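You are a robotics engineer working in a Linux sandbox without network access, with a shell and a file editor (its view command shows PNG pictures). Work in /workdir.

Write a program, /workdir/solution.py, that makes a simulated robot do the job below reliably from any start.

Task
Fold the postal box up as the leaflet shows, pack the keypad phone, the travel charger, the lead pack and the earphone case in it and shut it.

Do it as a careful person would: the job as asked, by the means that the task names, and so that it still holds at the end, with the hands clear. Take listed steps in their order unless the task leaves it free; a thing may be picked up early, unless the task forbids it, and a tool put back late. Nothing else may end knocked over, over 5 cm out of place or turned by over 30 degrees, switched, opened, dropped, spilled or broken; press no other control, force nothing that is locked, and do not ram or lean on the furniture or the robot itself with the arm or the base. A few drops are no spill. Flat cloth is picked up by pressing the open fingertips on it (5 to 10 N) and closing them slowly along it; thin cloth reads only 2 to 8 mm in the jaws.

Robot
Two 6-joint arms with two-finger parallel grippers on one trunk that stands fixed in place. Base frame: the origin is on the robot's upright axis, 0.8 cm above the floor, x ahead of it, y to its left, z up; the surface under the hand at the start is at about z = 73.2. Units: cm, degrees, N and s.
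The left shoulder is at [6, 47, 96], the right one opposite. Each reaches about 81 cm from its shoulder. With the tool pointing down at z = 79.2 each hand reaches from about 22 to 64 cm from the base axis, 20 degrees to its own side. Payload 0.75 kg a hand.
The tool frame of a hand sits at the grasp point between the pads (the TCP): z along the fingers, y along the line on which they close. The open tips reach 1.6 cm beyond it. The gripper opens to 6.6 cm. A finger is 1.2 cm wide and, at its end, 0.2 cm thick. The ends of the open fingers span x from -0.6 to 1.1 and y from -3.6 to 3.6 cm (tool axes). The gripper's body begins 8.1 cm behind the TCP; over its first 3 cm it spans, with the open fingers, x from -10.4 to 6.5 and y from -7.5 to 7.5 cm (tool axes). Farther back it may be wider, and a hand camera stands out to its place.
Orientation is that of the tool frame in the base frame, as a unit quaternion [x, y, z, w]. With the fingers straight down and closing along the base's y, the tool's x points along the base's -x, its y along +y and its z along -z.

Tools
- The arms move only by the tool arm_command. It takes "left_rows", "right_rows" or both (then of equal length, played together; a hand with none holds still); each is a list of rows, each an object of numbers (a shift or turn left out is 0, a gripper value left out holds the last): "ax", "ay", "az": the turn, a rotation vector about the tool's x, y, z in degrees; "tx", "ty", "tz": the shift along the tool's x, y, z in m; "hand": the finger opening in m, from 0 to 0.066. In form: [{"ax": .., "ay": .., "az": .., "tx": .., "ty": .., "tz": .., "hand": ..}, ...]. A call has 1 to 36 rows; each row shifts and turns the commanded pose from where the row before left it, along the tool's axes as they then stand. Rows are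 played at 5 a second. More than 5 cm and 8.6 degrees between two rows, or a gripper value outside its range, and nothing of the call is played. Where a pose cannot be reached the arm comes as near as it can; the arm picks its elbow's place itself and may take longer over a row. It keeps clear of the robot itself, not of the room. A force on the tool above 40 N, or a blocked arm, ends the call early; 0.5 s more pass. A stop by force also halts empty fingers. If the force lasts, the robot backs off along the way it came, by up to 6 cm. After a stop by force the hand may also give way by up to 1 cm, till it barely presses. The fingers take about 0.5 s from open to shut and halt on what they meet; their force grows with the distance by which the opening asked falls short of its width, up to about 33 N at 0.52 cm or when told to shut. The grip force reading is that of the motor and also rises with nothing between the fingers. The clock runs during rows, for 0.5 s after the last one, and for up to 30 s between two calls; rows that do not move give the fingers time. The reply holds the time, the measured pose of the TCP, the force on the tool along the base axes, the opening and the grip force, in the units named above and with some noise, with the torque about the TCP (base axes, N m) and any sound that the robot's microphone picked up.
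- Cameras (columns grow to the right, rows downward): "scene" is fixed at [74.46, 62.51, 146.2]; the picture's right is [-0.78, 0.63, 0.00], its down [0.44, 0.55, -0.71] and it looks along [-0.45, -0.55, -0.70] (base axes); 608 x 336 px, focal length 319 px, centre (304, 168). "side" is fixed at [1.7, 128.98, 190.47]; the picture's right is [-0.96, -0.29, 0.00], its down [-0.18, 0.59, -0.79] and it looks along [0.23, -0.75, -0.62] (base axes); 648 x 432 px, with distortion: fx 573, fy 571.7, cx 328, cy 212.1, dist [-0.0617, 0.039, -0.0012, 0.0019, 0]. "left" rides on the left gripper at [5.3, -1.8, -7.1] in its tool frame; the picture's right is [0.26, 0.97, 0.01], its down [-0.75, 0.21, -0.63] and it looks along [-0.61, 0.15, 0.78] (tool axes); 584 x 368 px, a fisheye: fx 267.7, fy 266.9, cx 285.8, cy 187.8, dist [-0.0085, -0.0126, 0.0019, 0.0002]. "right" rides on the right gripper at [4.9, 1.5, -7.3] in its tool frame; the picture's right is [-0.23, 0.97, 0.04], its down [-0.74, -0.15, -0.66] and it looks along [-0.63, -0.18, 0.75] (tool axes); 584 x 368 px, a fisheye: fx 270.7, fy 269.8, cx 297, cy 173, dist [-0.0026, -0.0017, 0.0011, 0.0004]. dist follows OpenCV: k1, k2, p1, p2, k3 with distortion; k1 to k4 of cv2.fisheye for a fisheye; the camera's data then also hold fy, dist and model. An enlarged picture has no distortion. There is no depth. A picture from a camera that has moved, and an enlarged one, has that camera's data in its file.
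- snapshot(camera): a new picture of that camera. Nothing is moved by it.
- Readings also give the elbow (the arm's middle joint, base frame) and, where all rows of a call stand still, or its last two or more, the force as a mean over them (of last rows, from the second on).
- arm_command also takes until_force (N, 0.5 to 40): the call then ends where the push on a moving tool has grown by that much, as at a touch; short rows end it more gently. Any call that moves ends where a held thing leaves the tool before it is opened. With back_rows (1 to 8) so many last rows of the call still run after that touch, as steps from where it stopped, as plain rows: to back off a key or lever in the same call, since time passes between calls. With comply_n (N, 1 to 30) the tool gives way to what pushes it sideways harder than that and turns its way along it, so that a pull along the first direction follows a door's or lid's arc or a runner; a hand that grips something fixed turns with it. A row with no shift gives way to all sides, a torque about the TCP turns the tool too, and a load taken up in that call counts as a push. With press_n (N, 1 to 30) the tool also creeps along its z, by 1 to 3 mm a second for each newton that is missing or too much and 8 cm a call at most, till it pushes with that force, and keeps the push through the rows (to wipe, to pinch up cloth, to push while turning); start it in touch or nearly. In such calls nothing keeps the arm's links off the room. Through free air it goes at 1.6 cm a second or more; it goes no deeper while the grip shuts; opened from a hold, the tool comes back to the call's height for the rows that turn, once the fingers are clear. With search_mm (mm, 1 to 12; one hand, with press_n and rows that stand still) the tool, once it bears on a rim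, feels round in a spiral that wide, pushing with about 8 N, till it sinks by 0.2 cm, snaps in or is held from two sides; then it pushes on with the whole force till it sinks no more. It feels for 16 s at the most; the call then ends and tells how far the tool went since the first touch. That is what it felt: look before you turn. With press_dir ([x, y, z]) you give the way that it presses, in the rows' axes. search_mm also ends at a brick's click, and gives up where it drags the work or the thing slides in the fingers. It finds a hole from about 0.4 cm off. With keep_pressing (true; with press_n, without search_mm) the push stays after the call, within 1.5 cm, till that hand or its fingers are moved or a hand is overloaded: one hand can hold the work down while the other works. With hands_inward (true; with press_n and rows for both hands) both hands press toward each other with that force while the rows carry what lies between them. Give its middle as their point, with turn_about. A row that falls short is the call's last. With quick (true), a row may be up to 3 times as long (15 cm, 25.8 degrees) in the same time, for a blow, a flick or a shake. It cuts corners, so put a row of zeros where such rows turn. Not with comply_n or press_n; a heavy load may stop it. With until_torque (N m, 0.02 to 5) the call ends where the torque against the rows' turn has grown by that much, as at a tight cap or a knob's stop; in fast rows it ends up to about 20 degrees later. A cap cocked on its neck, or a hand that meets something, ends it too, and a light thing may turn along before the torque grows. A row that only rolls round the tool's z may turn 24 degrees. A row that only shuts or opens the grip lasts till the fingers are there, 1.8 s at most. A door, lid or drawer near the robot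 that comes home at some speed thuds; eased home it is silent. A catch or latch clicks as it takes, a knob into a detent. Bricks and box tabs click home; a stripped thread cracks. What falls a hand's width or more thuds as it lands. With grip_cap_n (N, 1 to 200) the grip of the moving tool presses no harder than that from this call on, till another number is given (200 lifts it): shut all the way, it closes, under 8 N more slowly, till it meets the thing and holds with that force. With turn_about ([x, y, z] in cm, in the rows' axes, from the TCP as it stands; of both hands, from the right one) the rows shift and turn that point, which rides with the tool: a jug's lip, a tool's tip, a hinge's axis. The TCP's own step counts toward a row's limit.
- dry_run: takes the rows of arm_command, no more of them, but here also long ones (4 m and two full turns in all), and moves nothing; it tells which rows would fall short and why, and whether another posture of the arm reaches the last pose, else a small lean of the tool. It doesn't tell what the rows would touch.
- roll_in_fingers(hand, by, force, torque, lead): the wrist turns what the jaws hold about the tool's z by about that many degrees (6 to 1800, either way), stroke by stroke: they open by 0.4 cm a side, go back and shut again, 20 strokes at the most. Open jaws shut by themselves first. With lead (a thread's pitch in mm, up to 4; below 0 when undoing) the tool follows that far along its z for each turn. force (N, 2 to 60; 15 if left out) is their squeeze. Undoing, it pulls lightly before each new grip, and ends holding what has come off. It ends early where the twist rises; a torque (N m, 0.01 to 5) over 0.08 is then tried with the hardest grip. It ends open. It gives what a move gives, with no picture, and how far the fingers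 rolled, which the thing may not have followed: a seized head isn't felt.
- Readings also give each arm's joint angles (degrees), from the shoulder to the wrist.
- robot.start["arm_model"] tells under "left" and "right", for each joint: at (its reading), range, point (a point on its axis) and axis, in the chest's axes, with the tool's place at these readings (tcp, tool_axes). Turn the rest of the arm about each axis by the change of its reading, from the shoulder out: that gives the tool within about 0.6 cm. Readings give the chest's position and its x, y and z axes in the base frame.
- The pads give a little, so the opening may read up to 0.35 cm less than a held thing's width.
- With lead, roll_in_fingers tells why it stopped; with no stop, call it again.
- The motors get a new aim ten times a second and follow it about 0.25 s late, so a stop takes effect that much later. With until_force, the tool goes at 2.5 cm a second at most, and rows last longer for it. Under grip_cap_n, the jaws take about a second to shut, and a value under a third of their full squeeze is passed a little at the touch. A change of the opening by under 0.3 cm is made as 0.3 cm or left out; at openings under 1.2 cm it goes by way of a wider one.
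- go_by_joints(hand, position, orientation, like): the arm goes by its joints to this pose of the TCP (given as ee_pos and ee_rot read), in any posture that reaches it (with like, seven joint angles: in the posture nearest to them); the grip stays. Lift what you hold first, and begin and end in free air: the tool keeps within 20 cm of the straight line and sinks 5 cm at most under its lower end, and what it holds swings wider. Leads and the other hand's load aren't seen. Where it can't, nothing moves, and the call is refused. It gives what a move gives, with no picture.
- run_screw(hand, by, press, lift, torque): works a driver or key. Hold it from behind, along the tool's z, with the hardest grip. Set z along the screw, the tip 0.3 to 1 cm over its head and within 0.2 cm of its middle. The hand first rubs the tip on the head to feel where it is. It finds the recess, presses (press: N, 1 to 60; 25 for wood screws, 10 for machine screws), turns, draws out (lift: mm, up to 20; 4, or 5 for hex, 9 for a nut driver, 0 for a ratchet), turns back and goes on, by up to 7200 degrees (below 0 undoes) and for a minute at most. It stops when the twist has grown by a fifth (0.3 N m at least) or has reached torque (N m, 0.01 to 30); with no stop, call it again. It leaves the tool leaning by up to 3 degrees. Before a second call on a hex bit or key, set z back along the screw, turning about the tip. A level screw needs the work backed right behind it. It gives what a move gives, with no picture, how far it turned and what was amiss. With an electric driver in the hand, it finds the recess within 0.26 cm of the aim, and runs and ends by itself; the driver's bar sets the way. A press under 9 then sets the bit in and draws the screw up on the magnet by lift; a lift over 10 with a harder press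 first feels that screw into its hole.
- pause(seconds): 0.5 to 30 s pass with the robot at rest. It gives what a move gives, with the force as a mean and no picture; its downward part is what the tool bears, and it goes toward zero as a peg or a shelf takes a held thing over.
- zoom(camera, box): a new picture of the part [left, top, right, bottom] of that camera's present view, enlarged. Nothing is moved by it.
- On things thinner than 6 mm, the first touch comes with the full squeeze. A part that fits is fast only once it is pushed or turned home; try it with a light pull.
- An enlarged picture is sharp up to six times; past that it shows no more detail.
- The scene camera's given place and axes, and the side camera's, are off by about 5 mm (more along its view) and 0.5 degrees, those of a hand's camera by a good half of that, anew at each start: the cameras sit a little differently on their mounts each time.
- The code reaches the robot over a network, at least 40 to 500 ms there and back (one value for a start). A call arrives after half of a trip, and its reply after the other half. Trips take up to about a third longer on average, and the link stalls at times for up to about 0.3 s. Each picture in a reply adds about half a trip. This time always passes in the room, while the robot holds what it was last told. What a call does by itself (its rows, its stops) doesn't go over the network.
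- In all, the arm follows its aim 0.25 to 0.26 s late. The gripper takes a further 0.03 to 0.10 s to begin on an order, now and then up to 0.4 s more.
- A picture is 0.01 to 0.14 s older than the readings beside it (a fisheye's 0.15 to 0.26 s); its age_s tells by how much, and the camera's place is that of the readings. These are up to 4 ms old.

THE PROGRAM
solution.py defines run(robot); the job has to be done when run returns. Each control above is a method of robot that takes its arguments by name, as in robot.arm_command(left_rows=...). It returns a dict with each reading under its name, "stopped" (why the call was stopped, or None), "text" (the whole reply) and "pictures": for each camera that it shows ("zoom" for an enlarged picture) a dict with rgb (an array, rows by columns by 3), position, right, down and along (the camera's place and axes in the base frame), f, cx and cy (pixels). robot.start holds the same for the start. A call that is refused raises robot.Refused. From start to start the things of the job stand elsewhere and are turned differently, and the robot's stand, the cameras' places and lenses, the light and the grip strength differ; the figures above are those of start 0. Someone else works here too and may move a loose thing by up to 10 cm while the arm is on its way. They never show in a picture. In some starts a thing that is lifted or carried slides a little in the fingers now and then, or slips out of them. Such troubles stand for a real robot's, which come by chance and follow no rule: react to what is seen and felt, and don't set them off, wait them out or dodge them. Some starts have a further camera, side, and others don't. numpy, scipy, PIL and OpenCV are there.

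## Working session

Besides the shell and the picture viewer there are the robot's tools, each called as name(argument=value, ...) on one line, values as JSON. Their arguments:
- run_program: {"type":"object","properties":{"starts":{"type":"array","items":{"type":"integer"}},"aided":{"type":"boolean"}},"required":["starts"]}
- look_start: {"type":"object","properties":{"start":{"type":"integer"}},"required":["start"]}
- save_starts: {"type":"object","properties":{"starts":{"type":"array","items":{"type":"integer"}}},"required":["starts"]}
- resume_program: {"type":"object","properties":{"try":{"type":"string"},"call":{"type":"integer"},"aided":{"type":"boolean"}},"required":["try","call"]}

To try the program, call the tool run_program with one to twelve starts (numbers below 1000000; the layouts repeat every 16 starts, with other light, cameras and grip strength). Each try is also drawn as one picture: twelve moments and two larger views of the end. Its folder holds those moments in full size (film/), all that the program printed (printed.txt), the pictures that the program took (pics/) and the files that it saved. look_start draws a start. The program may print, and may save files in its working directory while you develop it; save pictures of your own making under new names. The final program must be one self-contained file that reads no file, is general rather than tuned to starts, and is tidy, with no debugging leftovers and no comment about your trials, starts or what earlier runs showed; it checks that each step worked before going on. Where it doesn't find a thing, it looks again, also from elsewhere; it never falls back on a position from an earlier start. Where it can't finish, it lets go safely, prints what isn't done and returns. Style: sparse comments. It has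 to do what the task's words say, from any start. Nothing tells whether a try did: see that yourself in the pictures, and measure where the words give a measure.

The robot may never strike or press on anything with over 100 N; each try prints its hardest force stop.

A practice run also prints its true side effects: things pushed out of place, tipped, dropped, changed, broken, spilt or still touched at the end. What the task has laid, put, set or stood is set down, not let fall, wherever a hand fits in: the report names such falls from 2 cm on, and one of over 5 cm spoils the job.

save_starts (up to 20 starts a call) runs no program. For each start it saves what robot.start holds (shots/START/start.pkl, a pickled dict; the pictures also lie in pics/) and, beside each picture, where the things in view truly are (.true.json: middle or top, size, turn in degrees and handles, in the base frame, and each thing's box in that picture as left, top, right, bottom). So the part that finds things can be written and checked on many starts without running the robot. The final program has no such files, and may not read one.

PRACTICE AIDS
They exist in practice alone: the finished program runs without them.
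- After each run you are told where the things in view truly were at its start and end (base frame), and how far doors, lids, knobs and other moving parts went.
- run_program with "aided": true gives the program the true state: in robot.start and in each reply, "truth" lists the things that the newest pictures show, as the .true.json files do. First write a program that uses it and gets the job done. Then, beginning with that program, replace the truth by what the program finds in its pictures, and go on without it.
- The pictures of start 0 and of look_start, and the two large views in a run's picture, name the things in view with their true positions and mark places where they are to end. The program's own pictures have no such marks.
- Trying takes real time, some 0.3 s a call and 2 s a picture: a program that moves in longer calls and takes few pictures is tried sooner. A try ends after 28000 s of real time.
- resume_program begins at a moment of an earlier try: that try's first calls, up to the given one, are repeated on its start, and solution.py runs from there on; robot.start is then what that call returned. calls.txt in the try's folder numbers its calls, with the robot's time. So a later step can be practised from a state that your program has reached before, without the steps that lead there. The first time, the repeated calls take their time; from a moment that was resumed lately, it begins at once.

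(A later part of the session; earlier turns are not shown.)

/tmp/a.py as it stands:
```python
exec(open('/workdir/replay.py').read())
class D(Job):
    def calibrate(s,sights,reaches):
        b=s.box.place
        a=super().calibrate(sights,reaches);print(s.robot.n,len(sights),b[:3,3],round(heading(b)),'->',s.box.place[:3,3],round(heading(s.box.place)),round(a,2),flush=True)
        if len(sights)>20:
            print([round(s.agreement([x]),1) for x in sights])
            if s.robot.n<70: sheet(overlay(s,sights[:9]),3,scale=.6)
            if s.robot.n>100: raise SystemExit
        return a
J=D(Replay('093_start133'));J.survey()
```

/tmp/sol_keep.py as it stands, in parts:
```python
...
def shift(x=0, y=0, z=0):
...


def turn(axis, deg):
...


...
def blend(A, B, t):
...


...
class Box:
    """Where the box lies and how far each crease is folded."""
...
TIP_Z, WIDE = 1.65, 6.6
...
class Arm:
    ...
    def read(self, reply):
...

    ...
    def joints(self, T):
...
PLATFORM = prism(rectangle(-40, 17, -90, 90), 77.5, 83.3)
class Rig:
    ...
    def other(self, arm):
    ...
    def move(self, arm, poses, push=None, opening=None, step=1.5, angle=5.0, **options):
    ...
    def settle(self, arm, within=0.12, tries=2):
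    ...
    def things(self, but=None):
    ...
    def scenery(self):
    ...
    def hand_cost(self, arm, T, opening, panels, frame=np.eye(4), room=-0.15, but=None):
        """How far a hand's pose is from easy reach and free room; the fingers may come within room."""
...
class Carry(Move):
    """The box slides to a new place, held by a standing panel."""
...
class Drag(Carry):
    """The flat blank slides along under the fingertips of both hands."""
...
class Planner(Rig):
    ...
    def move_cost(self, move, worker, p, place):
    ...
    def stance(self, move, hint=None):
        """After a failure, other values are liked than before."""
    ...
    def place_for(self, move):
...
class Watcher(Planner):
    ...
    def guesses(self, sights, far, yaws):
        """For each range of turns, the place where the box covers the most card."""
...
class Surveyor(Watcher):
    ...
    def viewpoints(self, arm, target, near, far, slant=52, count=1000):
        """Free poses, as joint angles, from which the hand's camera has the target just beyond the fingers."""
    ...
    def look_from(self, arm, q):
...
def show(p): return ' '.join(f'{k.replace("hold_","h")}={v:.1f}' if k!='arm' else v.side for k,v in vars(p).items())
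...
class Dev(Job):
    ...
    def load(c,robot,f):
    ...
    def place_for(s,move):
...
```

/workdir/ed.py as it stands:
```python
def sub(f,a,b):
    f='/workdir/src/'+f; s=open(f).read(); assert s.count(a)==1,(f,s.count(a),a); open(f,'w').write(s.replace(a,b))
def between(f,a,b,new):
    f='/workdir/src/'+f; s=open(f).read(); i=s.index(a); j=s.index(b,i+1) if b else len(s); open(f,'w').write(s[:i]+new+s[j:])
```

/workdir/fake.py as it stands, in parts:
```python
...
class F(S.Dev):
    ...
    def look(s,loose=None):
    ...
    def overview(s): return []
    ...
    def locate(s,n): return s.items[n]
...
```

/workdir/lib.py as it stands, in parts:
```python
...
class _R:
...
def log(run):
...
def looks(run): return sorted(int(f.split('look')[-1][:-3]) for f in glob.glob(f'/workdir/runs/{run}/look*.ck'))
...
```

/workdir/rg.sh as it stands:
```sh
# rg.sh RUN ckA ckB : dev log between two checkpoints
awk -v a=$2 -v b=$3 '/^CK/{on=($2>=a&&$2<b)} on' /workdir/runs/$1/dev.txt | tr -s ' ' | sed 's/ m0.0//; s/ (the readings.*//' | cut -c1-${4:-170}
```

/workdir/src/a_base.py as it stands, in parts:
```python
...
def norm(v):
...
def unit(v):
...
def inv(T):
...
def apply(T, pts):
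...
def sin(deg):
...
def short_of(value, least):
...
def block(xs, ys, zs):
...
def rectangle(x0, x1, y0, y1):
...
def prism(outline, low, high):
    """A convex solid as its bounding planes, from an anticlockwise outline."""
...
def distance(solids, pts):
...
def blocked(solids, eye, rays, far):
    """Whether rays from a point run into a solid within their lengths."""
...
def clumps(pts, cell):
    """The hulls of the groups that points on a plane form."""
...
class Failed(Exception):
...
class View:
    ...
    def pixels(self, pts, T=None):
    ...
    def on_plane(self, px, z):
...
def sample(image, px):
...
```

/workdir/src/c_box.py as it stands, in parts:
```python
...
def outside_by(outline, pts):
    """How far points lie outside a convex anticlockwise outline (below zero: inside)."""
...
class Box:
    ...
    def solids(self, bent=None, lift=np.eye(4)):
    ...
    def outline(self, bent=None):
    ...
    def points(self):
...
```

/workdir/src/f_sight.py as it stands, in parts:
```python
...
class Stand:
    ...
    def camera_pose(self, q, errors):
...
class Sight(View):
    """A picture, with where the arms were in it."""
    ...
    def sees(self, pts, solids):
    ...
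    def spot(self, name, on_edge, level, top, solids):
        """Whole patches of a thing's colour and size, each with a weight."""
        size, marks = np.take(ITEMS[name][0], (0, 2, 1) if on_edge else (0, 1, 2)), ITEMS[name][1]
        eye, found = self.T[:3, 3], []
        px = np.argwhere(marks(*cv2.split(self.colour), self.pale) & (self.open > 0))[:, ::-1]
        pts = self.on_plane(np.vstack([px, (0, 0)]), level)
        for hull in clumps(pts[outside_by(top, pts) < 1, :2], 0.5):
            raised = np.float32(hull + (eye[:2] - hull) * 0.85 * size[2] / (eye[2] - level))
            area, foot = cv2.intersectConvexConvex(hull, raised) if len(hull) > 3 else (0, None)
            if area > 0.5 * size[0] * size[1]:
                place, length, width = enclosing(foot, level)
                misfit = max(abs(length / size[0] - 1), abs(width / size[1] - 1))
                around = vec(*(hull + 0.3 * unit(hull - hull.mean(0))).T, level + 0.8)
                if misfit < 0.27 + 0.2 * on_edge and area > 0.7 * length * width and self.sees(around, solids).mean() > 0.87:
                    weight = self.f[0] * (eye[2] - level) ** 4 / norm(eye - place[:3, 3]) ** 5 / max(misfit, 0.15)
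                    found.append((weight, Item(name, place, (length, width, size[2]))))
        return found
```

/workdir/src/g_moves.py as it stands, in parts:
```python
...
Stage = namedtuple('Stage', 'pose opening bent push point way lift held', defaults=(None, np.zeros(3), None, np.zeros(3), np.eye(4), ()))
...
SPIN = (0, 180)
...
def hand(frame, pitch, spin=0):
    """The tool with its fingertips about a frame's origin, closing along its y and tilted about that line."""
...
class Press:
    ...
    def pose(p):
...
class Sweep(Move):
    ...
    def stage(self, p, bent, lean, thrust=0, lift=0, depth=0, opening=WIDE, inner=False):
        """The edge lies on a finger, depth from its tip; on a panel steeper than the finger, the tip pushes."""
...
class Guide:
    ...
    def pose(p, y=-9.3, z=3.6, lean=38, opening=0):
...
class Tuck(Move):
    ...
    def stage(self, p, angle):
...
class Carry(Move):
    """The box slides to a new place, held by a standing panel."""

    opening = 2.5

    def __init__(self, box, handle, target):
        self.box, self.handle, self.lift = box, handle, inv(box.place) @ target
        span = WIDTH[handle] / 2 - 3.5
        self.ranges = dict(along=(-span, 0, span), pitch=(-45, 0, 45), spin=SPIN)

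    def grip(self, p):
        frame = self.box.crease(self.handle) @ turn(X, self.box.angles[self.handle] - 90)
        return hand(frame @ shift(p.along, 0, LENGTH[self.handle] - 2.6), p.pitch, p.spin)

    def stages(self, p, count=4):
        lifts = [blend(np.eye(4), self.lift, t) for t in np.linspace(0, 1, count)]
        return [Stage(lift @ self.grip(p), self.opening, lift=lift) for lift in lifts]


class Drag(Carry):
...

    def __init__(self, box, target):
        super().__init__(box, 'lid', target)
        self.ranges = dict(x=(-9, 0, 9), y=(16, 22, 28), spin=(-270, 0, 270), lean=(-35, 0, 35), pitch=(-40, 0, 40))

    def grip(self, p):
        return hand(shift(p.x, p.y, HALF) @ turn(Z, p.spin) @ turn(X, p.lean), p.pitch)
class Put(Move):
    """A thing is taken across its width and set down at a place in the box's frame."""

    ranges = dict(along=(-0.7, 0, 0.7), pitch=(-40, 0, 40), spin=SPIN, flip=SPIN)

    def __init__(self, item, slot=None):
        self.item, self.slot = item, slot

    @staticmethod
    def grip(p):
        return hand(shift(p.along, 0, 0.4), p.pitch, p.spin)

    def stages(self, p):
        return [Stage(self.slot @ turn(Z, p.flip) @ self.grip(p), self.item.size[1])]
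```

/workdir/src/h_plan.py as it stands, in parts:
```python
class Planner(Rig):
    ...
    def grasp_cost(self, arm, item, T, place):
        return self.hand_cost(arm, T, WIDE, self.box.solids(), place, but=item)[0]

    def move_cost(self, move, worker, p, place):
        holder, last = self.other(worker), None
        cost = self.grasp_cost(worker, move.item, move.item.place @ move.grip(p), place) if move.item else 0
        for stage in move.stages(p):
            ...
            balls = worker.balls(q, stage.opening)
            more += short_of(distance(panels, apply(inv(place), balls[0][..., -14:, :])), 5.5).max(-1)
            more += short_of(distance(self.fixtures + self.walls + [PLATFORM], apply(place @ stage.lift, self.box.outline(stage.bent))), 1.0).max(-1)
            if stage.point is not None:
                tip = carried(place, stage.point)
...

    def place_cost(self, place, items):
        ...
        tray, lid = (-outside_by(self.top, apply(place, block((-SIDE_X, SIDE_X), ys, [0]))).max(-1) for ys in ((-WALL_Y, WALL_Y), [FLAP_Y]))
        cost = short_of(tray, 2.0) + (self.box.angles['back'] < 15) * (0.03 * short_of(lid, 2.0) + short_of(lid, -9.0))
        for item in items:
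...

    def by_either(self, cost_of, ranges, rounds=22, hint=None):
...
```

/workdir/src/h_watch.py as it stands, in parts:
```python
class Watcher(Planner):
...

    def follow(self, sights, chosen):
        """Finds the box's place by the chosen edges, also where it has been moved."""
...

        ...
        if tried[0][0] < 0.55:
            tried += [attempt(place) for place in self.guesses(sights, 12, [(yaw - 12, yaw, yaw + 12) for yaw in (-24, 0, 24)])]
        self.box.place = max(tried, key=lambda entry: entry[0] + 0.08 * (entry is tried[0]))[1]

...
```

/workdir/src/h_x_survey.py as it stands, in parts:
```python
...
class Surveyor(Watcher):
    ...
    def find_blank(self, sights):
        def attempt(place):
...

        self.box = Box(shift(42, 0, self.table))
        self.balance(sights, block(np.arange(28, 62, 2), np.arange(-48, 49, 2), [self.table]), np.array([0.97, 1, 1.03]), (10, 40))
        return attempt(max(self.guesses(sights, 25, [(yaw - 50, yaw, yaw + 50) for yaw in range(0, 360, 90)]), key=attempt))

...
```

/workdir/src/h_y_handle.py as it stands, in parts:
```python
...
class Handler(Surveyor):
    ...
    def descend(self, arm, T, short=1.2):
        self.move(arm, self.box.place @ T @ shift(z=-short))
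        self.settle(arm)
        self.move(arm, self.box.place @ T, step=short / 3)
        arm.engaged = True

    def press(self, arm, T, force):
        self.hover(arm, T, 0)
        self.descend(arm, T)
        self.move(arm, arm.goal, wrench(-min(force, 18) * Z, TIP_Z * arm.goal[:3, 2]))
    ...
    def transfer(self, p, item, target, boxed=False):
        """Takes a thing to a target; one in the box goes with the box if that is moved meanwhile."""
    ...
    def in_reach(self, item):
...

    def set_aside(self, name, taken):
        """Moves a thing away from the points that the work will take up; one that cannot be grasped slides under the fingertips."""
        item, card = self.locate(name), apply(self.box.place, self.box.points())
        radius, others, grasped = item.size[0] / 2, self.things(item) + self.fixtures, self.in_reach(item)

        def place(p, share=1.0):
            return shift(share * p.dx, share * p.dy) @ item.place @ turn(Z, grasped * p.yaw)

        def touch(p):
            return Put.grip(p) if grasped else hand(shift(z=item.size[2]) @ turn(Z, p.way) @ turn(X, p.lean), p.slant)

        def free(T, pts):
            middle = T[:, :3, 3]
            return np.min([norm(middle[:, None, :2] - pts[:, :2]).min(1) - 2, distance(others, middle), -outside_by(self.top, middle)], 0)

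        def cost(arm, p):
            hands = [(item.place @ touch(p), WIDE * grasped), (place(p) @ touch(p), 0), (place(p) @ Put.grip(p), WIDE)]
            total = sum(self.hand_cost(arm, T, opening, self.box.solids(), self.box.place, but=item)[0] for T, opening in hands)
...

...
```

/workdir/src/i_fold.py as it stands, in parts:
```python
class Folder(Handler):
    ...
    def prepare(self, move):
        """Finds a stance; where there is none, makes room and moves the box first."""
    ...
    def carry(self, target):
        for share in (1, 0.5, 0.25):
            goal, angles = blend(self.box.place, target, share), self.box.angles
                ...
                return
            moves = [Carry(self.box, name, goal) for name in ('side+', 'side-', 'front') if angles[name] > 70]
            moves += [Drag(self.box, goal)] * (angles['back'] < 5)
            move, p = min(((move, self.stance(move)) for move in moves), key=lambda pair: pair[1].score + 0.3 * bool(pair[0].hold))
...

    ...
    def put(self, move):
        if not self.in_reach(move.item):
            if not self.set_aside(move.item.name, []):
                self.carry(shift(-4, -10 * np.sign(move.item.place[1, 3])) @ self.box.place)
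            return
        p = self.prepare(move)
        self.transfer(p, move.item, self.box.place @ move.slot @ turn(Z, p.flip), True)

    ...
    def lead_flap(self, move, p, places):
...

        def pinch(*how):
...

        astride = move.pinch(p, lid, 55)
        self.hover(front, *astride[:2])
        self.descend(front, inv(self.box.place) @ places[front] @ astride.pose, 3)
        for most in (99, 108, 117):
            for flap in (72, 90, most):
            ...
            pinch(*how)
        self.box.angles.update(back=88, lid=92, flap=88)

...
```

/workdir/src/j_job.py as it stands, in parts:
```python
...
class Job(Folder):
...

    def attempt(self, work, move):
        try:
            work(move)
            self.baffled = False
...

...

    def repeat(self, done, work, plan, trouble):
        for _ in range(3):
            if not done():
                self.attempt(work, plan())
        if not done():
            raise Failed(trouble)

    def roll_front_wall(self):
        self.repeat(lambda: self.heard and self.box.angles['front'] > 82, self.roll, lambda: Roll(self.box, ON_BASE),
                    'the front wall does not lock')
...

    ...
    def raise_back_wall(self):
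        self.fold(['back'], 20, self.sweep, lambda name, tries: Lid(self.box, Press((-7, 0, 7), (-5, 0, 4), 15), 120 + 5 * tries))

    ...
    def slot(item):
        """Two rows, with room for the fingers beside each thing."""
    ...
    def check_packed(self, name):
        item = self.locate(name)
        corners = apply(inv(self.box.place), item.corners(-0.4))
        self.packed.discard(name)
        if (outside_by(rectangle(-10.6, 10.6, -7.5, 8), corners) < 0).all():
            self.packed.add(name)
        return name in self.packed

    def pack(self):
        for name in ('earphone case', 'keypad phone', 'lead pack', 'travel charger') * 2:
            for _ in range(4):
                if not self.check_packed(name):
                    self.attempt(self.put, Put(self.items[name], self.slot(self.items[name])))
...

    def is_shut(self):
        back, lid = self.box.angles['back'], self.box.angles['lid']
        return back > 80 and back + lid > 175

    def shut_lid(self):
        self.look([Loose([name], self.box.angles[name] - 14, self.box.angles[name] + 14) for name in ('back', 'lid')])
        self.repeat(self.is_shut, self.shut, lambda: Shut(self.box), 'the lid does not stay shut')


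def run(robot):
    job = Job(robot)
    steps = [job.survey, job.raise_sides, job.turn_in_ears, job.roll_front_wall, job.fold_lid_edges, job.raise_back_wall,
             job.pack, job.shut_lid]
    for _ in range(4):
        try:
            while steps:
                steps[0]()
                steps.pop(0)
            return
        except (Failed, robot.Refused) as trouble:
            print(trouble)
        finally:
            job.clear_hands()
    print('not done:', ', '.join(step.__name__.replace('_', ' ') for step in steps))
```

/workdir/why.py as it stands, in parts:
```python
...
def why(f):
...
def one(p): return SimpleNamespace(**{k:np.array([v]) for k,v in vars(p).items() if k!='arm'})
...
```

```bash
cd /workdir; python3 - <<'E'
from ed import *
sub('h_x_survey.py',"""        self.box = Box(shift(42, 0, self.table))
""","""        earlier, self.box = [self.box.place] if self.box else [], Box(shift(42, 0, self.table))
""")
sub('h_x_survey.py',"return attempt(max(self.guesses(sights, 25,","return attempt(max(earlier + self.guesses(sights, 25,")
E
sed -i 's/if s.robot.n>100: raise/raise/' /tmp/a.py; python3 /tmp/a.py 2>&1| sed 's/np.float64//g' | cut -c1-260 | tail -5; bash rg.sh 093_start137 629 1017 170 | grep -v "^ \. [0-9]* wing. [5-9]\|^ \. [0-9]* wing. 1[0-9][0-9]" | cut -c1-150 | head -75
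```

```text
  File "/workdir/src/h_watch.py", line 13, in snap
    return Sight(self.robot.snapshot(camera=camera.side)['pictures'][camera.side], camera, self.arms)
                 ~~~~~~~~~~~~~~~~~~~^^^^^^^^^^^^^^^^^^^^
  File "<string>", line 10, in f
AssertionError: (35, 'arm_command', 'snapshot')
CK 629 Sweep wing+ 172 t=1296
 place [40.2 -5. ] -167.0 -> [34.8 26.8] -162.0 fault 0.2
 item 635 earphone case calls 3 err [-0.1 0.1] 2 [-0.3 -0.8] box [ -8.8 -28.4] tilt 0
 transfer 635 earphone case [42.5 24.7] -> [52.8 31.2] dx=10.3 dy=6.5 yaw=-1.1 along=0.0 pitch=-1.1 spin=180.0 flip=0.0 fault=0.0 score=0.0 left
 look 662 [40.1 -4.8] -167.0 d0.21 ag0.92 
 . 668 e [-0.1 0.4 -0.1] w 0.19 box [-0.5 -7.6 0.2] 1 1 
 look 674 [38.9 2.9] -166.0 d0.06 ag0.93 
 place [38.9 2.9] -166.0 -> [32.7 25.6] -155.0 fault 0.1
 look 683 [38.9 2.8] -166.0 d0.03 ag0.93 
 . 689 e [ 0.1 0.1 -0. ] w 0.19 box [ 0.4 -5.9 0.2] 3 1 
 look 694 [37.2 8.4] -164.0 d0.08 ag0.93 
 place [37.2 8.4] -164.0 -> [32.7 22.6] -155.0 fault 0.2
 look 703 [37.3 8.5] -164.0 d0.08 ag0.95 
 . 709 e [0.1 0.1 0.2] w 0.19 box [ 0.2 -3.7 0.1] 2 0 
 look 714 [36.1 12.1] -162.0 d0.09 ag0.94 
 plan along=-0.2 pitch=-2.3 lean=-29.5 last_lean=-13.9 spin=0.0 hx=-1.9 hy=18.6 hturn=-85.2 hlean=-1.3 hpitch=21.2 fault=2.1 score=2.2 right
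 look 726 [36. 12.2] -162.0 d0.07 ag0.81 
 . 731 e [-0.2 0.3 -0. ] w 6.59 box [ 0.1 -0.2 0.3] 0 2 
 . 732 wing+ 38/0 e [-2.2 1.8 0.5] w 6.59 box [ 0.3 -0.3 0.2] 1 1 
 . 733 e [ 0. 0.1 -0. ] w 6.59 box [ 0.3 -0.3 0.2] 1 1 
 look 736 [35.7 12.1] -160.0 d0.32 ag0.91 wing+=1/0
 . 740 e [-0.6 0.7 -0. ] w 6.59 box [ 0.1 -0.4 0.2] 2 1 
 . 741 wing+ 38/0 e [-2.4 2.1 0.7] w 6.59 box [ 0.2 -0.3 0.2] 2 1 
 . 742 e [-0.1 0.1 0.1] w 6.59 box [ 0.2 -0.3 0.2] 2 1 
 look 745 [35.5 12.1] -158.0 d0.20 ag0.91 wing+=1/0
 . 750 e [-0.2 0.5 -0.1] w 6.59 box [ 0. -0.2 0.2] 0 1 
 . 751 wing+ 38/1 e [-1.7 1.5 0.2] w 6.59 box [ 0. -0.2 0.2] 1 1 
 . 752 e [-0.1 0.1 0. ] w 6.59 box [ 0. -0.2 0.2] 1 1 
 look 755 [35.4 12.1] -158.0 d0.19 ag0.92 wing+=1/1
 . 760 e [-0.8 1. 0.3] w 6.59 box [ 0.1 -0.2 0.2] 2 1 
 . 761 wing+ 38/1 e [-2.6 1.9 1.1] w 6.59 box [ 0.1 -0.2 0.2] 3 1 
 . 762 e [-0.2 -0.1 0.1] w 6.59 box [ 0.1 -0.2 0.2] 3 1 
 look 765 [35.3 12.2] -156.0 d0.13 ag0.91 wing+=2/1
 . 770 e [-0.2 0.4 -0.1] w 6.59 box [ 0.1 -0.2 0.2] 0 1 
 . 771 wing+ 38/34 e [-0. 0.4 -0.3] w 6.59 box [ 0.1 -0.2 0.2] 0 1 
 . 772 e [ 0.2 -0.1 0.1] w 6.59 box [ 0.1 -0.2 0.2] 0 1 
 look 775 [35.2 12.1] -156.0 d0.19 ag0.91 wing+=19/18
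trying again: the wing+ does not come up
 look 781 [35.2 12.2] -156.0 d0.07 ag0.91 wing+=20/18
CK 781 Sweep wing+ 174 t=1638
 place [35.2 12.2] -156.0 -> [32.4 22.7] -157.0 fault 0.0
 look 791 [35.2 12.2] -156.0 d0.02 ag0.95 
 . 797 e [-0.1 0.1 0.1] w 0.19 box [-0.4 -2.6 0.1] 0 0 
 look 802 [34.5 14.6] -156.0 d0.06 ag0.94 
 place [34.5 14.6] -156.0 -> [34.2 22.5] -160.0 fault 0.0
 look 811 [34.6 14.7] -156.0 d0.04 ag0.93 
 . 817 e [ 0.1 0.1 -0.1] w 0.19 box [-0.6 -1.8 0.1] -1 0 
 look 822 [34.5 16.6] -157.0 d0.10 ag0.94 
 place [34.5 16.6] -157.0 -> [33.4 25.1] -159.0 fault 0.0
 look 831 [34.5 16.5] -157.0 d0.11 ag0.94 
 . 837 e [-0.2 -0.1 -0. ] w 0.83 box [-1. -4.7 0.2] -1 0 
 look 842 [33.7 21.3] -158.0 d0.14 ag0.94 
 plan along=0.9 pitch=-11.0 lean=-23.4 last_lean=-11.8 spin=180.0 hx=-0.8 hy=18.7 hturn=-195.5 hlean=-23.2 hpitch=16.0 fault=0.1 score=0.3 right
 look 854 [33.7 21.4] -158.0 d0.05 ag0.93 
 . 859 wing+ 29/23 e [ 0.2 0.2 -0.6] w 6.59 box [ 0. -0.1 0.3] 0 2 
 . 860 wing+ 49/43 e [ 0.3 0.1 -0.5] w 6.59 m1.3 box [ 0. -0.1 0.3] 0 2 
 look 874 [33.7 21.4] -158.0 d0.23 ag0.91 wing+=108/93!
CK 874 Sweep wing- 172 t=1858
 place [33.7 21.4] -158.0 -> [39.3 11.6] 174.0 fault 0.1
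 look 884 [33.7 21.5] -158.0 d0.12 ag0.92 
 . 890 e [-0.5 -0.2 0.2] w 0.19 box [-2. 10.9 0.1] -28 0 
 look 897 [39.4 12. ] 174.0 d0.08 ag0.85 
 plan along=1.3 pitch=30.3 lean=-27.0 last_lean=-12.6 spin=0.0 hx=4.1 hy=23.3 hturn=178.1 hlean=-18.6 hpitch=-12.3 fault=0.0 score=0.3 right
 look 909 [39.4 12. ] 174.0 d0.04 ag0.77 wing+=108/93!
 . 914 e [0.1 0.1 0.1] w 6.59 box [ 0.2 -0.2 0.3] 0 2 
 . 915 wing- 38/0 e [ 4.4 -2.7 -0.4] w 6.4 box [ 0.5 -0.3 0.3] 1 1 
 . 916 e [-0.2 0. -0.1] w 6.4 box [ 0.5 -0.3 0.3] 1 1 
 look 919 [39. 12.2] 175.0 d0.07 ag0.88 wing-=-8/0! wing+=108/93!
 . 924 e [0.2 0. 0.4] w 6.59 box [ 0.3 -0.1 0.3] 0 1 
 . 925 wing- 38/0 e [ 5.3 -3. -0.7] w 6.4 box [ 0.4 -0.2 0.3] 0 1 
 . 926 e [ 0.1 -0.1 0. ] w 6.4 box [ 0.4 -0.2 0.3] 0 1 
 look 929 [38.6 12.4] 175.0 d0.14 ag0.90 wing-=-7/0! wing+=108/93!
 . 934 e [0. 0.1 0.5] w 6.59 box [ 0.1 -0.1 0.3] 0 1 
 . 935 wing- 38/0 e [ 3.8 -2.5 -0. ] w 6.4 box [ 0.1 -0.1 0.3] 0 1 
 . 936 e [-0. -0.3 0.1] w 6.4 box [ 0.1 -0.1 0.3] 0 1 
```

```bash
cd /workdir; cat > /tmp/a.py <<'E'
exec(open('/workdir/why.py').read())
for ck,tgt in (('093_start137/look671',(32.7,25.6,-155)),('093_start130/70',(37.6,4.4,98)),('093_start130/324',(37.6,5.8,94))):
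    try: J=Dev.load(_R(),ck)
    except Exception as e: print(e,looks(ck.split('/')[0]));continue
    target=shift(tgt[0],tgt[1],J.box.place[2,3])@turn(Z,tgt[2]);print(ck)
    for share in (1,.5):
        goal,angles=blend(J.box.place,target,share),J.box.angles
        moves=[Carry(J.box,name,goal) for name in ('side+','side-','front') if angles[name]>70]+[Drag(J.box,goal)]
        for m in moves:
            p=J.stance(m);print(' ',share,type(m).__name__,m.handle,p.arm.side,round(p.fault,1))
            if share==.5 and p.fault<7: why(lambda:J.move_cost(m,p.arm,one(p),J.box.place[None]))
E
python3 /tmp/a.py | cut -c1-170
```

```text
093_start137/look671
  1 Carry side+ left 2.2
  1 Carry side- left 2.2
  1 Carry front left 2.2
  1 Drag lid right 2.2
  0.5 Carry side+ left 2.9
      ('more += short_of(distance(self.fixtures + self.walls + [PLATFORM], apply(pl', 11, 131) [1.7]
      ('more += short_of(distance(self.fixtures + self.walls + [PLATFORM], apply(pl', 11, 65) [2.3, 1.9, 1.4]
  0.5 Carry side- left 2.9
      ('return 0.15 * (short_of(q, self.EASY[:, 0]) + short_of(self.EASY[:, 1], q))', 14, 2) [0.2]
      ('return 0.15 * (short_of(q, self.EASY[:, 0]) + short_of(self.EASY[:, 1], q))', 14, 1) [2.7]
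      ('more += short_of(distance(self.fixtures + self.walls + [PLATFORM], apply(pl', 11, 131) [1.7]
      ('more += short_of(distance(self.fixtures + self.walls + [PLATFORM], apply(pl', 11, 65) [2.3, 1.9, 1.4]
  0.5 Carry front left 2.9
      ('more += short_of(distance(self.fixtures + self.walls + [PLATFORM], apply(pl', 11, 131) [1.7]
      ('more += short_of(distance(self.fixtures + self.walls + [PLATFORM], apply(pl', 11, 65) [2.3, 1.9, 1.4]
  0.5 Drag lid right 2.9
      ('more += short_of(distance(self.fixtures + self.walls + [PLATFORM], apply(pl', 11, 131) [1.7]
      ('more += short_of(distance(self.fixtures + self.walls + [PLATFORM], apply(pl', 11, 65) [2.3, 1.9, 1.4]
093_start130/70
  1 Drag lid right 1.2
  0.5 Drag lid right 1.2
      ('more += short_of(distance(self.fixtures + self.walls + [PLATFORM], apply(pl', 11, 57) [0.6, 0.6]
      ('more += short_of(distance(self.fixtures + self.walls + [PLATFORM], apply(pl', 11, 15) [1.0, 1.1]
093_start130/324
  1 Carry side+ left 2.4
  1 Drag lid right 2.5
  0.5 Carry side+ left 2.7
      ('more += short_of(distance(self.fixtures + self.walls + [PLATFORM], apply(pl', 11, 15) [2.0, 1.9, 1.6, 1.2]
  0.5 Drag lid right 2.7
      ('more += short_of(distance(self.fixtures + self.walls + [PLATFORM], apply(pl', 11, 15) [2.0, 1.9, 1.6, 1.2]
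```

```bash
cd /workdir; python3 - <<'E'
from ed import *
# charger at two brightness levels
between('f_sight.py',"        px = np.argwhere(marks(","            raised = np.float32(hull","""        hulls = []
        for pale in (self.pale, self.pale * (self.colour.min(2) > 135)):
            px = np.argwhere(marks(*cv2.split(self.colour), pale) & (self.open > 0))[:, ::-1]
            pts = self.on_plane(np.vstack([px, (0, 0)]), level)
            hulls += clumps(pts[outside_by(top, pts) < 1, :2], 0.5)
        for hull in hulls:
""")
sub('g_moves.py',"self.ranges = dict(along=(-span, 0, span), pitch=(-45, 0, 45), spin=SPIN)","self.ranges = dict(along=(-span, 0, span), pitch=(-45, 0, 45), spin=SPIN, bow=(-6, 0, 3))")
sub('g_moves.py',"lean=(-35, 0, 35), pitch=(-40, 0, 40))\n\n    def grip","lean=(-35, 0, 35), pitch=(-40, 0, 40), bow=(-6, 0, 3))\n\n    def grip")
sub('g_moves.py',"lifts = [blend(np.eye(4), self.lift, t) for t in np.linspace(0, 1, count)]",
"aside = np.multiply.outer(p.bow, self.box.place[0, :3])\n        lifts = [pose(p=aside * sin(180 * t)) @ blend(np.eye(4), self.lift, t) for t in np.linspace(0, 1, count)]")
between('g_moves.py',"    ranges = dict(along=(-0.7, 0, 0.7), pitch=(-40, 0, 40)",None,'''    ranges = dict(along=(-0.7, 0, 0.7), pitch=(-40, 0, 40), skew=(-1, 0, 1), lean=(-1, 0, 1), spin=SPIN, flip=SPIN)

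    def __init__(self, item, slot=None):
        self.item, self.slot = item, slot

    @staticmethod
    def grip(p):
        return hand(shift(p.along, 0, 0.4 + 2.5 * abs(sin(p.lean))) @ turn(Z, p.skew) @ turn(X, p.lean), p.pitch, p.spin)

    def stages(self, p):
        return [Stage(self.slot @ turn(Z, p.flip) @ self.grip(p), self.item.size[1])]


class Fetch(Put):
    """A thing that only goes elsewhere on the table may be taken aslant, which reaches farther."""

    ranges = dict(Put.ranges, pitch=(-58, 0, 58), skew=(-28, 0, 28), lean=(-10, 0, 10))

    def stages(self, p):
        return []
''')
sub('h_plan.py',"""        return self.hand_cost(arm, T, WIDE, self.box.solids(), place, but=item)[0]
""","""        return np.maximum(*(self.hand_cost(arm, shift(z=up) @ T, WIDE, self.box.solids(), place, room, item)[0] for up, room in ((0, 0), (2, 1))))

    def cramped(self, place, bent=None):
        return short_of(distance(self.fixtures + self.walls + [PLATFORM], apply(place, self.box.outline(bent))), 1.0).max(-1)
""")
sub('h_plan.py',"            more += short_of(distance(self.fixtures + self.walls + [PLATFORM], apply(place @ stage.lift, self.box.outline(stage.bent))), 1.0).max(-1)\n",
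"            more += short_of(excused, self.cramped(place @ stage.lift, stage.bent))\n")
sub('h_plan.py',"        holder, last = self.other(worker), None\n","        holder, last, excused = self.other(worker), None, isinstance(move, Carry) * self.cramped(self.box.place)\n")
sub('h_plan.py',"        cost = short_of(tray, 2.0) + (self","        cost = short_of(tray, 2.0) + 0.5 * self.cramped(place) + (self")
sub('h_y_handle.py',"""        self.move(arm, self.box.place @ T @ shift(z=-short))
        self.settle(arm)
        self.move(arm, self.box.place @ T, step=short / 3)
        arm.engaged = True
""","""        arm.engaged = True
        self.move(arm, self.box.place @ T @ shift(z=-short))
        self.settle(arm)
        self.move(arm, self.box.place @ T, step=short / 3)
""")
between('h_y_handle.py','    def set_aside(',None,'''    def set_aside(self, name, taken):
        """Moves a thing to within easy reach and away from the points that the work will take up."""
        item, card = self.locate(name), np.vstack([apply(self.box.place, self.box.points()), *taken])

        def place(p):
            return shift(p.dx, p.dy) @ item.place @ turn(Z, p.yaw)

        def cost(arm, p):
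            middle = place(p)[:, :3, 3]
            free = [norm(middle[:, None, :2] - card[:, :2]).min(1) - 2, distance(self.things(item) + self.fixtures, middle), -outside_by(self.top, middle)]
            total = sum(self.grasp_cost(arm, item, T @ Put.grip(p), self.box.place) for T in (item.place, place(p)))
            return total + 0.2 * short_of(57, norm((middle - arm.kin.shoulder)[:, :2])) + short_of(np.min(free, 0), item.size[0] / 2 + 3)

        p = self.by_either(cost, dict(dx=(-30, 0, 30), dy=(-40, 0, 40), yaw=(-90, 0, 90), **Fetch.ranges), 40, self.stance(Fetch(item)))
        if self.grasp_cost(p.arm, item, item.place @ Put.grip(p), self.box.place) < 2 and p.fault < 5:
            self.transfer(p, item, place(p))
''')
sub('i_fold.py',"""            if not self.set_aside(move.item.name, []):
                self.carry(shift(-4, -10 * np.sign(move.item.place[1, 3])) @ self.box.place)
            return
""","""            self.prepare(Fetch(move.item))
            self.set_aside(move.item.name, [])
            return
""")
between('i_fold.py',"        for most in (99, 108, 117):","        self.box.angles.update(back=88","""        if lid < 80 and not any(goes_in(most) for most in (99, 108, 117)):
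            raise Failed('the flap does not go in')
        for how in ((83, 70, 1.8, 2), (84, 40, 2.5, 2), (88, 35, 3.5, 3), (91, 35, 3.5, 5), (89, 35, 3.5, 0))[lid >= 80:]:
            pinch(*how)
""")
sub('i_fold.py',"""        astride = move.pinch(p, lid, 55)
""","""        def goes_in(most):
            for flap in (72, 90, most):
                if pinch(lid, flap, 3, 0.8)[1] > 0.9:
                    raise Failed('the flap is caught')
                self.settle(front, 0.25, 1)
            for arm in places:
                self.settle(arm, tries=1)
            return pinch(80, most)[2] > -0.9

        astride = move.pinch(p, lid, 55)
""")
sub('h_watch.py',"def follow(self, sights, chosen):","def follow(self, sights, chosen, far=12):")
sub('h_watch.py',"self.guesses(sights, 12, [(yaw - 12, yaw, yaw + 12) for yaw in (-24, 0, 24)])","self.guesses(sights, far, [(yaw - 12, yaw, yaw + 12) for yaw in range(-2 * far, 2 * far + 1, 24)])")
sub('j_job.py',"""    def attempt(self, work, move):
        try:
""","""    doubtful = ()

    def find_box_again(self):
        self.follow(self.overview(), slice(None), 30)
        self.look(self.doubtful)

    def attempt(self, work, move):
        self.doubtful = move.loose
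        try:
""")
between('j_job.py',"    def repeat(","    def roll_front","""    def repeat(self, done, work, plan, trouble):
        tries = 0
        while not done():
            if tries == 3:
                raise Failed(trouble)
            self.attempt(work, plan())
            tries += 1

""")
sub('j_job.py',"15), 120 + 5 * tries","15), 108 + 6 * tries")
between('j_job.py',"        item = self.locate(name)\n        corners","        if (outside_by","""        self.packed.discard(name)
        try:
            item = self.locate(name)
        except Failed:
            # The box may have come to hide it.
            self.prepare(Fetch(self.items[name]))
            item = self.locate(name)
        corners = apply(inv(self.box.place), item.corners(-0.4))
""")
between('j_job.py',"    def is_shut(","    def shut_lid",'''    def is_shut(self):
        """Seen from low down, a lid that stood ajar would show against the table beyond the box."""
        def beyond(camera):
            return ajar[~blocked([body], camera[:3, 3], unit(ajar - camera[:3, 3]), 999)]

        angles, body = self.box.angles, prism(rectangle(-11.6, 11.6, -9.1, 9.1), -1, 5.35) @ inv(self.box.place)
        if angles['back'] + angles['lid'] < 155:
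            return False
        ajar = apply(self.box.place, block(np.linspace(-10.2, 10.2, 21), (-6.8, -6, -5, -4), [6.1]))
        options = [(arm, q) for arm in self.arms for q in self.viewpoints(arm, ajar.mean(0), 24, 36, 76)]
        for arm, q in sorted(options, key=lambda option: -len(beyond(option[0].camera_pose(option[1]))))[:10:2]:
            sight = self.look_from(arm, q)
            pts = beyond(sight.T)
            if len(pts) and (sight.sees(pts, [PLATFORM]) & (sample(sight.card, sight.pixels(pts)) < 0.3)).mean() > 0.6:
                angles.update(back=88, lid=92)
                return True
        angles['lid'] = min(angles['lid'], 84)
        return False

''')
sub('j_job.py',"""            print(trouble)
        finally:""","""            print(trouble)
            if steps[0] not in (job.survey, job.find_box_again):
                steps.insert(0, job.find_box_again)
        finally:""")
E
grep -n "def clumps" -A16 src/a_base.py; grep -n "def solids" -B22 -A16 src/c_box.py;  cat fake.py fk.sh
```

```text
129:def clumps(pts, cell):
130-    """The hulls of the groups that points on a plane form."""
131-    if not len(pts):
132-        return []
133-    cells = tuple(np.int32((pts - pts.min(0)) / cell).T)
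134-    grid = np.zeros(np.max(cells, 1) + 1, np.uint8)
135-    grid[cells] = 1
136-    count, labels = cv2.connectedComponents(cv2.dilate(grid, np.ones((2, 2), np.uint8)))
137-    return [cv2.convexHull(np.float32(pts[labels[cells] == label]))[:, 0] for label in range(1, count)]
138-
139-
140-def enclosing(outline, z):
141-    """The smallest rectangle round an outline: its place, length and width."""
142-    middle, sides, angle = cv2.minAreaRect(outline)
143-    return shift(*middle, z) @ turn(Z, angle + 90 * (sides[1] > sides[0])), max(sides), min(sides)
144-
145-
90-SLABS = {name: prism(panel[3], -HALF, HALF) for name, panel in PANELS.items()}
91-LENGTH = {name: float(((outline - crease[:2]) @ way[:2]).max()) for name, (_, crease, way, outline) in PANELS.items()}
92-WIDTH = {name: float(np.ptp(outline @ np.cross(way, Z)[:2])) for name, (_, _, way, outline) in PANELS.items()}
93-
94-
95-class Box:
96-    """Where the box lies and how far each crease is folded."""
97-
98-    def __init__(self, place):
99-        self.place = place
100-        self.angles = dict.fromkeys(PANELS, 0.0)
101-
102-    def panels(self, bent=None):
103-        return panel_poses({**self.angles, **(bent or {})})
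104-
105-    def crease(self, name, bent=None):
106-        """A crease's frame: x along it from its middle, y where the flat panel points, z to its inside."""
107-        parent, point, way, outline = PANELS[name]
108-        along = np.cross(way, Z)
109-        span = (outline - point[:2]) @ along[:2]
110-        return self.panels(bent)[parent] @ pose(np.array([along, way, Z]).T, point + along * (span.max() + span.min()) / 2)
111-
112:    def solids(self, bent=None, lift=np.eye(4)):
113-        poses = self.panels(bent)
114-        return [slab @ inv(lift @ poses[name]) for name, slab in SLABS.items()]
115-
116-    def outline(self, bent=None):
117-        poses, cut = self.panels(bent), np.flatnonzero(EDGES.cut)[::6]
118-        corners = [apply(poses[name], vec(*PANELS[name][3].T, 0)) for name in SLABS]
119-        return np.vstack(corners + [carried(stacked(poses)[EDGES.panel[cut]], EDGES.point[cut])])
120-
121-    def points(self):
122-        frames = stacked(self.panels())
123-        return np.vstack([carried(frames[EDGES.panel], EDGES.point)[::4], carried(frames[FACES.panel], FACES.point)[::4]])
# offline planning test: python fake.py START...  (ideal arms, no contacts, no pictures)
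import os;os.environ['OMP_NUM_THREADS']=os.environ['OPENBLAS_NUM_THREADS']='1'
import sys,pickle,os,numpy as np,traceback,time,json,glob
os.makedirs('/tmp/fk',exist_ok=True);os.chdir('/tmp/fk')
sys.path.insert(0,'/workdir');import solution as S
exec(open('/workdir/old/x_world.py').read(),S.__dict__)
class Fake:
    class Refused(Exception): pass
    def pause(s,**k): pass
    def __init__(s,st): s.start=pickle.load(open(f'/workdir/shots/{st}/start.pkl','rb'));s.n=0;s.truth={};s.st=st
class F(S.Dev):
    rows=0
    def send(self,tracks,rest=0,**o):
        self.robot.n+=1
        for arm,track in tracks.items():
            od=arm.divided([arm.order(*step) for step in track]);self.rows+=len(od)
            for row in arm.rows(od,len(od)): assert np.isfinite(list(row.values())).all()
            Q=np.array([arm.q]+[t[0] for t in track]);lo,hi=arm.kin.limits.T
            if np.abs(np.diff(Q,axis=0)).max()>30 or (Q[1:]<lo-1).any() or (Q[1:]>hi+1).any(): print('   LIMIT',[f.name for f in traceback.extract_stack()[-5:-1]],np.abs(np.diff(Q,axis=0)).max().round(),np.maximum(lo-Q,Q-hi).max(0).clip(0).round())
            arm.q=arm.aim;arm.opening=4.4 if o.get('grip_cap_n')==9 or arm.load and arm.asked==0 else arm.asked
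    def dump(s,n): pass
    def realign(s,a): a.drift=0
    def look(s,loose=None):
        for k in [n for g in loose or () for n in g.names]:
            s.box.angles[k]=max(s.box.angles[k],S.set_after(s.lastbent.get(k,0))+(3 if k[:4] in('wing','side') else 0),63*(loose[0].low==83))
        return True
    def note(s,arm,stage,more=0):
        for k,v in (stage.bent or {}).items(): s.lastbent[k]=max(s.lastbent.get(k,0),v)
        s.heard='click'
    def overview(s): return []
    def snap(s,c): return None
    def find_item(s,n,*x): return True
    def locate(s,n): return s.items[n]
    def survey(s):
        s.lastbent={};S.world(s,s.robot.st);a,b=s.top[:2];d=S.unit(b-a);m=a+d*(0-a[1])/d[1];n=np.array([-d[1],d[0]]);s.top=np.array([m-d*58,m+d*58,m+d*58+n*70,m-d*58+n*70])
        for f in glob.glob(f'/workdir/shots/{s.robot.st}/pics/000_*.true.json'):
            T=json.load(open(f))
            for t in T if isinstance(T,list) else T['things']:
                if t['name'] in S.ITEMS: s.items[t['name']]=S.Item(t['name'],S.shift(*t['centre'][:2],s.table)@S.turn(S.Z,t['yaw']+90),[t['size'][i] for i in (1,0,2)])
        r=Fake(s.robot.st);K=S.Job(r);V=[S.Sight(r.start['pictures'][c.side],c,K.arms) for c in K.stands+K.arms];K.find_blank(V);K.find_leaflet(V);K.find_top(V);s.top,s.walls,s.fixtures=K.top,K.walls,K.fixtures
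        for a in s.arms: s.park(a)
for st in sys.argv[1:]:
    t0=time.time();print('=====',st);J=F(Fake(int(st)))
    try: J.go()
    except Exception: traceback.print_exc(limit=-3,file=sys.stdout)
    print('END',st,J.step,'cpu %.0f'%(time.time()-t0),'calls',J.robot.n,'rows',J.rows,flush=True)
grep -h "place\|CK\|trying\|END\|LIMIT\|transfer\|plan\|Error" $@ | sed -E 's/ (along|pitch|dx)=.*fault/ fault/; s/ t=0//; s/score=[0-9.]*//' | cut -c1-110 | tr '\n' ';' | sed 's/CK [0-9]*/\n/g'
```

```bash
cd /workdir; python3 - <<'E'
from ed import *
sub('j_job.py',"        self.packed.discard(name)\n        try:","        try:")
sub('j_job.py',"item.corners(-0.4))\n","item.corners(-0.4))\n        self.packed.discard(name)\n")
E
cat > /tmp/a.py <<'E'
exec(open('/workdir/why.py').read())
run='093_start130';L=log(run)
r=_R();r.truth={};J=Dev.load(r,run+'/look257')
for a in J.arms: a.read(L[256][2])
s=sight(J,run,257);print([(w,i.place[:3,3],i.size) for w,i in s.spot('travel charger',False,J.table,J.top,J.scenery())])
J=Dev.load(r,'093_start135/904');J.locate=lambda n:J.items[n];J.transfer=lambda p,i,t:print(i.place[:2,3],t[:2,3],show(p));t=time.time()
print(J.in_reach(J.items['travel charger']),show(J.stance(Fetch(J.items['travel charger']))));J.set_aside('travel charger',[]);J.set_aside('keypad phone',[J.items['keypad phone'].corners(0)]);print(time.time()-t)
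for ck in (1105,1119):
    J=Dev.load(r,'093_start137/%d'%ck);it=J.items['earphone case'];m=Put(it,J.slot(it));print(show(J.stance(m)));J.place_for(m)
for ck,tgt in (('093_start137/look671',(32.7,25.6,-155)),('093_start130/70',(37.6,4.4,98)),('093_start130/324',(37.6,5.8,94))):
    J=Dev.load(_R(),ck);target=shift(tgt[0],tgt[1],J.box.place[2,3])@turn(Z,tgt[2])
    for m in [Carry(J.box,name,target) for name in ('side+','side-','front') if J.box.angles[name]>70]+[Drag(J.box,target)]:
        p=J.stance(m);print(' ',type(m).__name__,m.handle,p.arm.side,round(p.fault,1),round(p.bow,1))
for run in ('093_start132','093_start129','093_start143'):
    J=Dev.load(r,f'{run}/look{looks(run)[-1]}')
    def lf(arm,q):
        T=arm.camera_pose(q);e=apply(inv(J.box.place),T[:3,3]);b=sys._getframe(1).f_locals['beyond'](T);print(arm.side,e,len(b),q.round())
        return Sight(dict(arm.picture),arm,J.arms)
    J.look_from=lf;J.is_shut()
E
python3 /tmp/a.py | cut -c1-200
```

```text
(no output)
```

```bash
cd /workdir; python3 -u /tmp/a.py; echo rc $?; sed -n 96,118p src/f_sight.py
```

```text
[(np.float64(57.746646644574724), array([25.27, 26.18, 73.82]), array([6.73, 3.76, 2.1 ]))]
False along=-0.0 pitch=-34.9 skew=-25.4 lean=-10.0 spin=0.0 flip=180.0 fault=1.8 score=2.1 left
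[60.75  8.06] [55.08 23.62] dx=-5.7 dy=15.6 yaw=15.7 along=0.1 pitch=-39.2 skew=-27.4 lean=-9.7 spin=0.0 flip=180.0 fault=1.8 score=2.1 left
[38.4  22.58] [44.31 32.24] dx=5.9 dy=9.7 yaw=-1.0 along=0.0 pitch=0.0 skew=0.2 lean=0.1 spin=180.0 flip=180.0 fault=0.0 score=0.0 left
2.784658670425415
along=0.4 pitch=15.5 skew=0.2 lean=0.5 spin=0.0 flip=180.0 fault=2.1 score=2.1 left
 place [39.4 22.9] 173.0 -> [38.3 19.7] 176.0 fault 0.0
along=0.1 pitch=-8.5 skew=0.5 lean=0.7 spin=180.0 flip=0.0 fault=2.0 score=2.0 left
 place [39.7 22.4] 177.0 -> [39.1 19.4] 178.0 fault 0.0
rc 137
                               blur=np.hypot(0.6 / scale, 0.03 + reach / 8), px=px)

    def spot(self, name, on_edge, level, top, solids):
        """Whole patches of a thing's colour and size, each with a weight."""
        size, marks = np.take(ITEMS[name][0], (0, 2, 1) if on_edge else (0, 1, 2)), ITEMS[name][1]
        eye, found = self.T[:3, 3], []
        hulls = []
        for pale in (self.pale, self.pale * (self.colour.min(2) > 135)):
            px = np.argwhere(marks(*cv2.split(self.colour), pale) & (self.open > 0))[:, ::-1]
            pts = self.on_plane(np.vstack([px, (0, 0)]), level)
            hulls += clumps(pts[outside_by(top, pts) < 1, :2], 0.5)
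        for hull in hulls:
            raised = np.float32(hull + (eye[:2] - hull) * 0.85 * size[2] / (eye[2] - level))
            area, foot = cv2.intersectConvexConvex(hull, raised) if len(hull) > 3 else (0, None)
            if area > 0.5 * size[0] * size[1]:
                place, length, width = enclosing(foot, level)
                misfit = max(abs(length / size[0] - 1), abs(width / size[1] - 1))
                around = vec(*(hull + 0.3 * unit(hull - hull.mean(0))).T, level + 0.8)
                if misfit < 0.27 + 0.2 * on_edge and area > 0.7 * length * width and self.sees(around, solids).mean() > 0.87:
                    weight = self.f[0] * (eye[2] - level) ** 4 / norm(eye - place[:3, 3]) ** 5 / max(misfit, 0.15)
                    found.append((weight, Item(name, place, (length, width, size[2]))))
        return foundbash: 15943 Killed                     python3 -u /tmp/a.py
```

```bash
cd /workdir; python3 - <<'E'
from ed import *
sub('g_moves.py',", spin=SPIN, bow=(-6, 0, 3))",", spin=SPIN)")
sub('g_moves.py',", bow=(-6, 0, 3))",")")
sub('g_moves.py',"aside = np.multiply.outer(p.bow, self.box.place[0, :3])\n        lifts = [pose(p=aside *","lifts = [pose(p=self.bow *")
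sub('g_moves.py',"""    def __init__(self, box, handle, target):
        self.box, self.handle, self.lift = box, handle, inv(box.place) @ target
""","""    def __init__(self, box, handle, target, bow):
        self.box, self.handle, self.lift, self.bow = box, handle, inv(box.place) @ target, -bow * box.place[0, :3]
""")
sub('g_moves.py','"""The box slides to a new place, held by a standing panel."""','"""The box slides to a new place, held by a standing panel; its way may bow toward the robot."""')
sub('g_moves.py',"def __init__(self, box, target):\n        super().__init__(box, 'lid', target)","def __init__(self, box, target, bow):\n        super().__init__(box, 'lid', target, bow)")
sub('i_fold.py',"for share in (1, 0.5, 0.25):","for share, bow in ((1, 0), (1, 3), (0.5, 0), (0.5, 2), (0.25, 0)):")
sub('i_fold.py',"Carry(self.box, name, goal)","Carry(self.box, name, goal, bow)")
sub('i_fold.py',"Drag(self.box, goal)","Drag(self.box, goal, bow)")
sub('f_sight.py',"        eye, found = self.T[:3, 3], []\n        hulls = []\n","        eye, hulls, found = self.T[:3, 3], [], []\n")
E
cat > /tmp/a.py <<'E'
exec(open('/workdir/why.py').read())
r=_R();r.truth={}
J=Dev.load(r,'093_start135/904');m=Fetch(J.items['travel charger']);p=J.stance(m);print(p.arm.joints(m.item.place@m.grip(p)));why(lambda:J.move_cost(m,p.arm,one(p),J.box.place[None]))
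for ck,tgt in (('093_start137/look671',(32.7,25.6,-155)),('093_start130/70',(37.6,4.4,98)),('093_start130/324',(37.6,5.8,94))):
  for bow in (0,3):
    J=Dev.load(_R(),ck);target=shift(tgt[0],tgt[1],J.box.place[2,3])@turn(Z,tgt[2])
    print(ck,bow,[round(float(J.stance(m).fault),1) for m in [Carry(J.box,name,target,bow) for name in ('side+','side-','front') if J.box.angles[name]>70]+[Drag(J.box,target,bow)]])
for run in ('093_start132','093_start129','093_start143'):
    J=Dev.load(r,f'{run}/look{looks(run)[-1]}')
    def lf(arm,q):
        T=arm.camera_pose(q);e=apply(inv(J.box.place),T[:3,3]);b=sys._getframe(1).f_locals['beyond'](T);print(arm.side,e,len(b),q.round())
        return Sight(dict(arm.picture),arm,J.arms)
    J.look_from=lf;J.is_shut()
E
python3 -u /tmp/a.py | cut -c1-200
```

```text
[ 42.79  60.69  53.79 -39.13  39.35  75.45]
      ('cost += 2 * short_of(distance(panels, apply(inv(frame) @ T, shape)), margin', 14, 99) [0.8]
      ('cost += 2 * short_of(distance(panels, apply(inv(frame) @ T, shape)), margin', 14, 139) [0.8]
093_start137/look671 0 [0.2, 0.2, 0.2, 0.2]
093_start137/look671 3 [0.0, 0.0, 0.0, 0.0]
093_start130/70 0 [0.4]
093_start130/70 3 [0.0]
093_start130/324 0 [0.0, 0.0]
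093_start130/324 3 [0.0, 0.0]
left [-27.04 -17.47  16.35] 8 [  -5.   36.   84.   41.  101. -161.]
right [25.94 -2.56 15.94] 8 [ 84.  27.  99. -70.  28. 111.]
right [28.79  5.9  17.3 ] 8 [ 86.  19. 109. -61.  38.  58.]
right [31.79 -2.94 18.3 ] 8 [ 90.  19. 108. -68.  30. 127.]
left [ 17.04 -10.43  19.71] 4 [ 79.  19. 105. -41.  80.  61.]
right [ 2.18 22.98 13.7 ] 21 [  35.   16.  123.  105.   25. -147.]
left [28.16 16.45 17.42] 8 [ 87.  54.  44. -46.  99. 102.]
left [25.63 -7.67 15.07] 8 [ 78.  23. 112. -70.  57.  59.]
left [29.62 -6.92 17.38] 8 [ 82.   9. 126. -83.  52. 105.]
right [34.39  1.64 16.47] 8 [ 91.  54.  47. -46.  91.  73.]
right [ 5.25 18.8  14.1 ] 24 [  31.   30.  105.   86.   51. -103.]
left [26.76  5.21 16.51] 8 [ 87.  42.  72. -51.  88. 116.]
left [25.83 -7.94 16.47] 8 [ 85.  19. 114. -69.  56. 102.]
right [24.73  0.99 16.03] 8 [ 82.  26. 107. -87.  43. 150.]
left [ -7.28 -31.18  14.41] 4 [   9.   36.   88.   52.   83. -132.]
```

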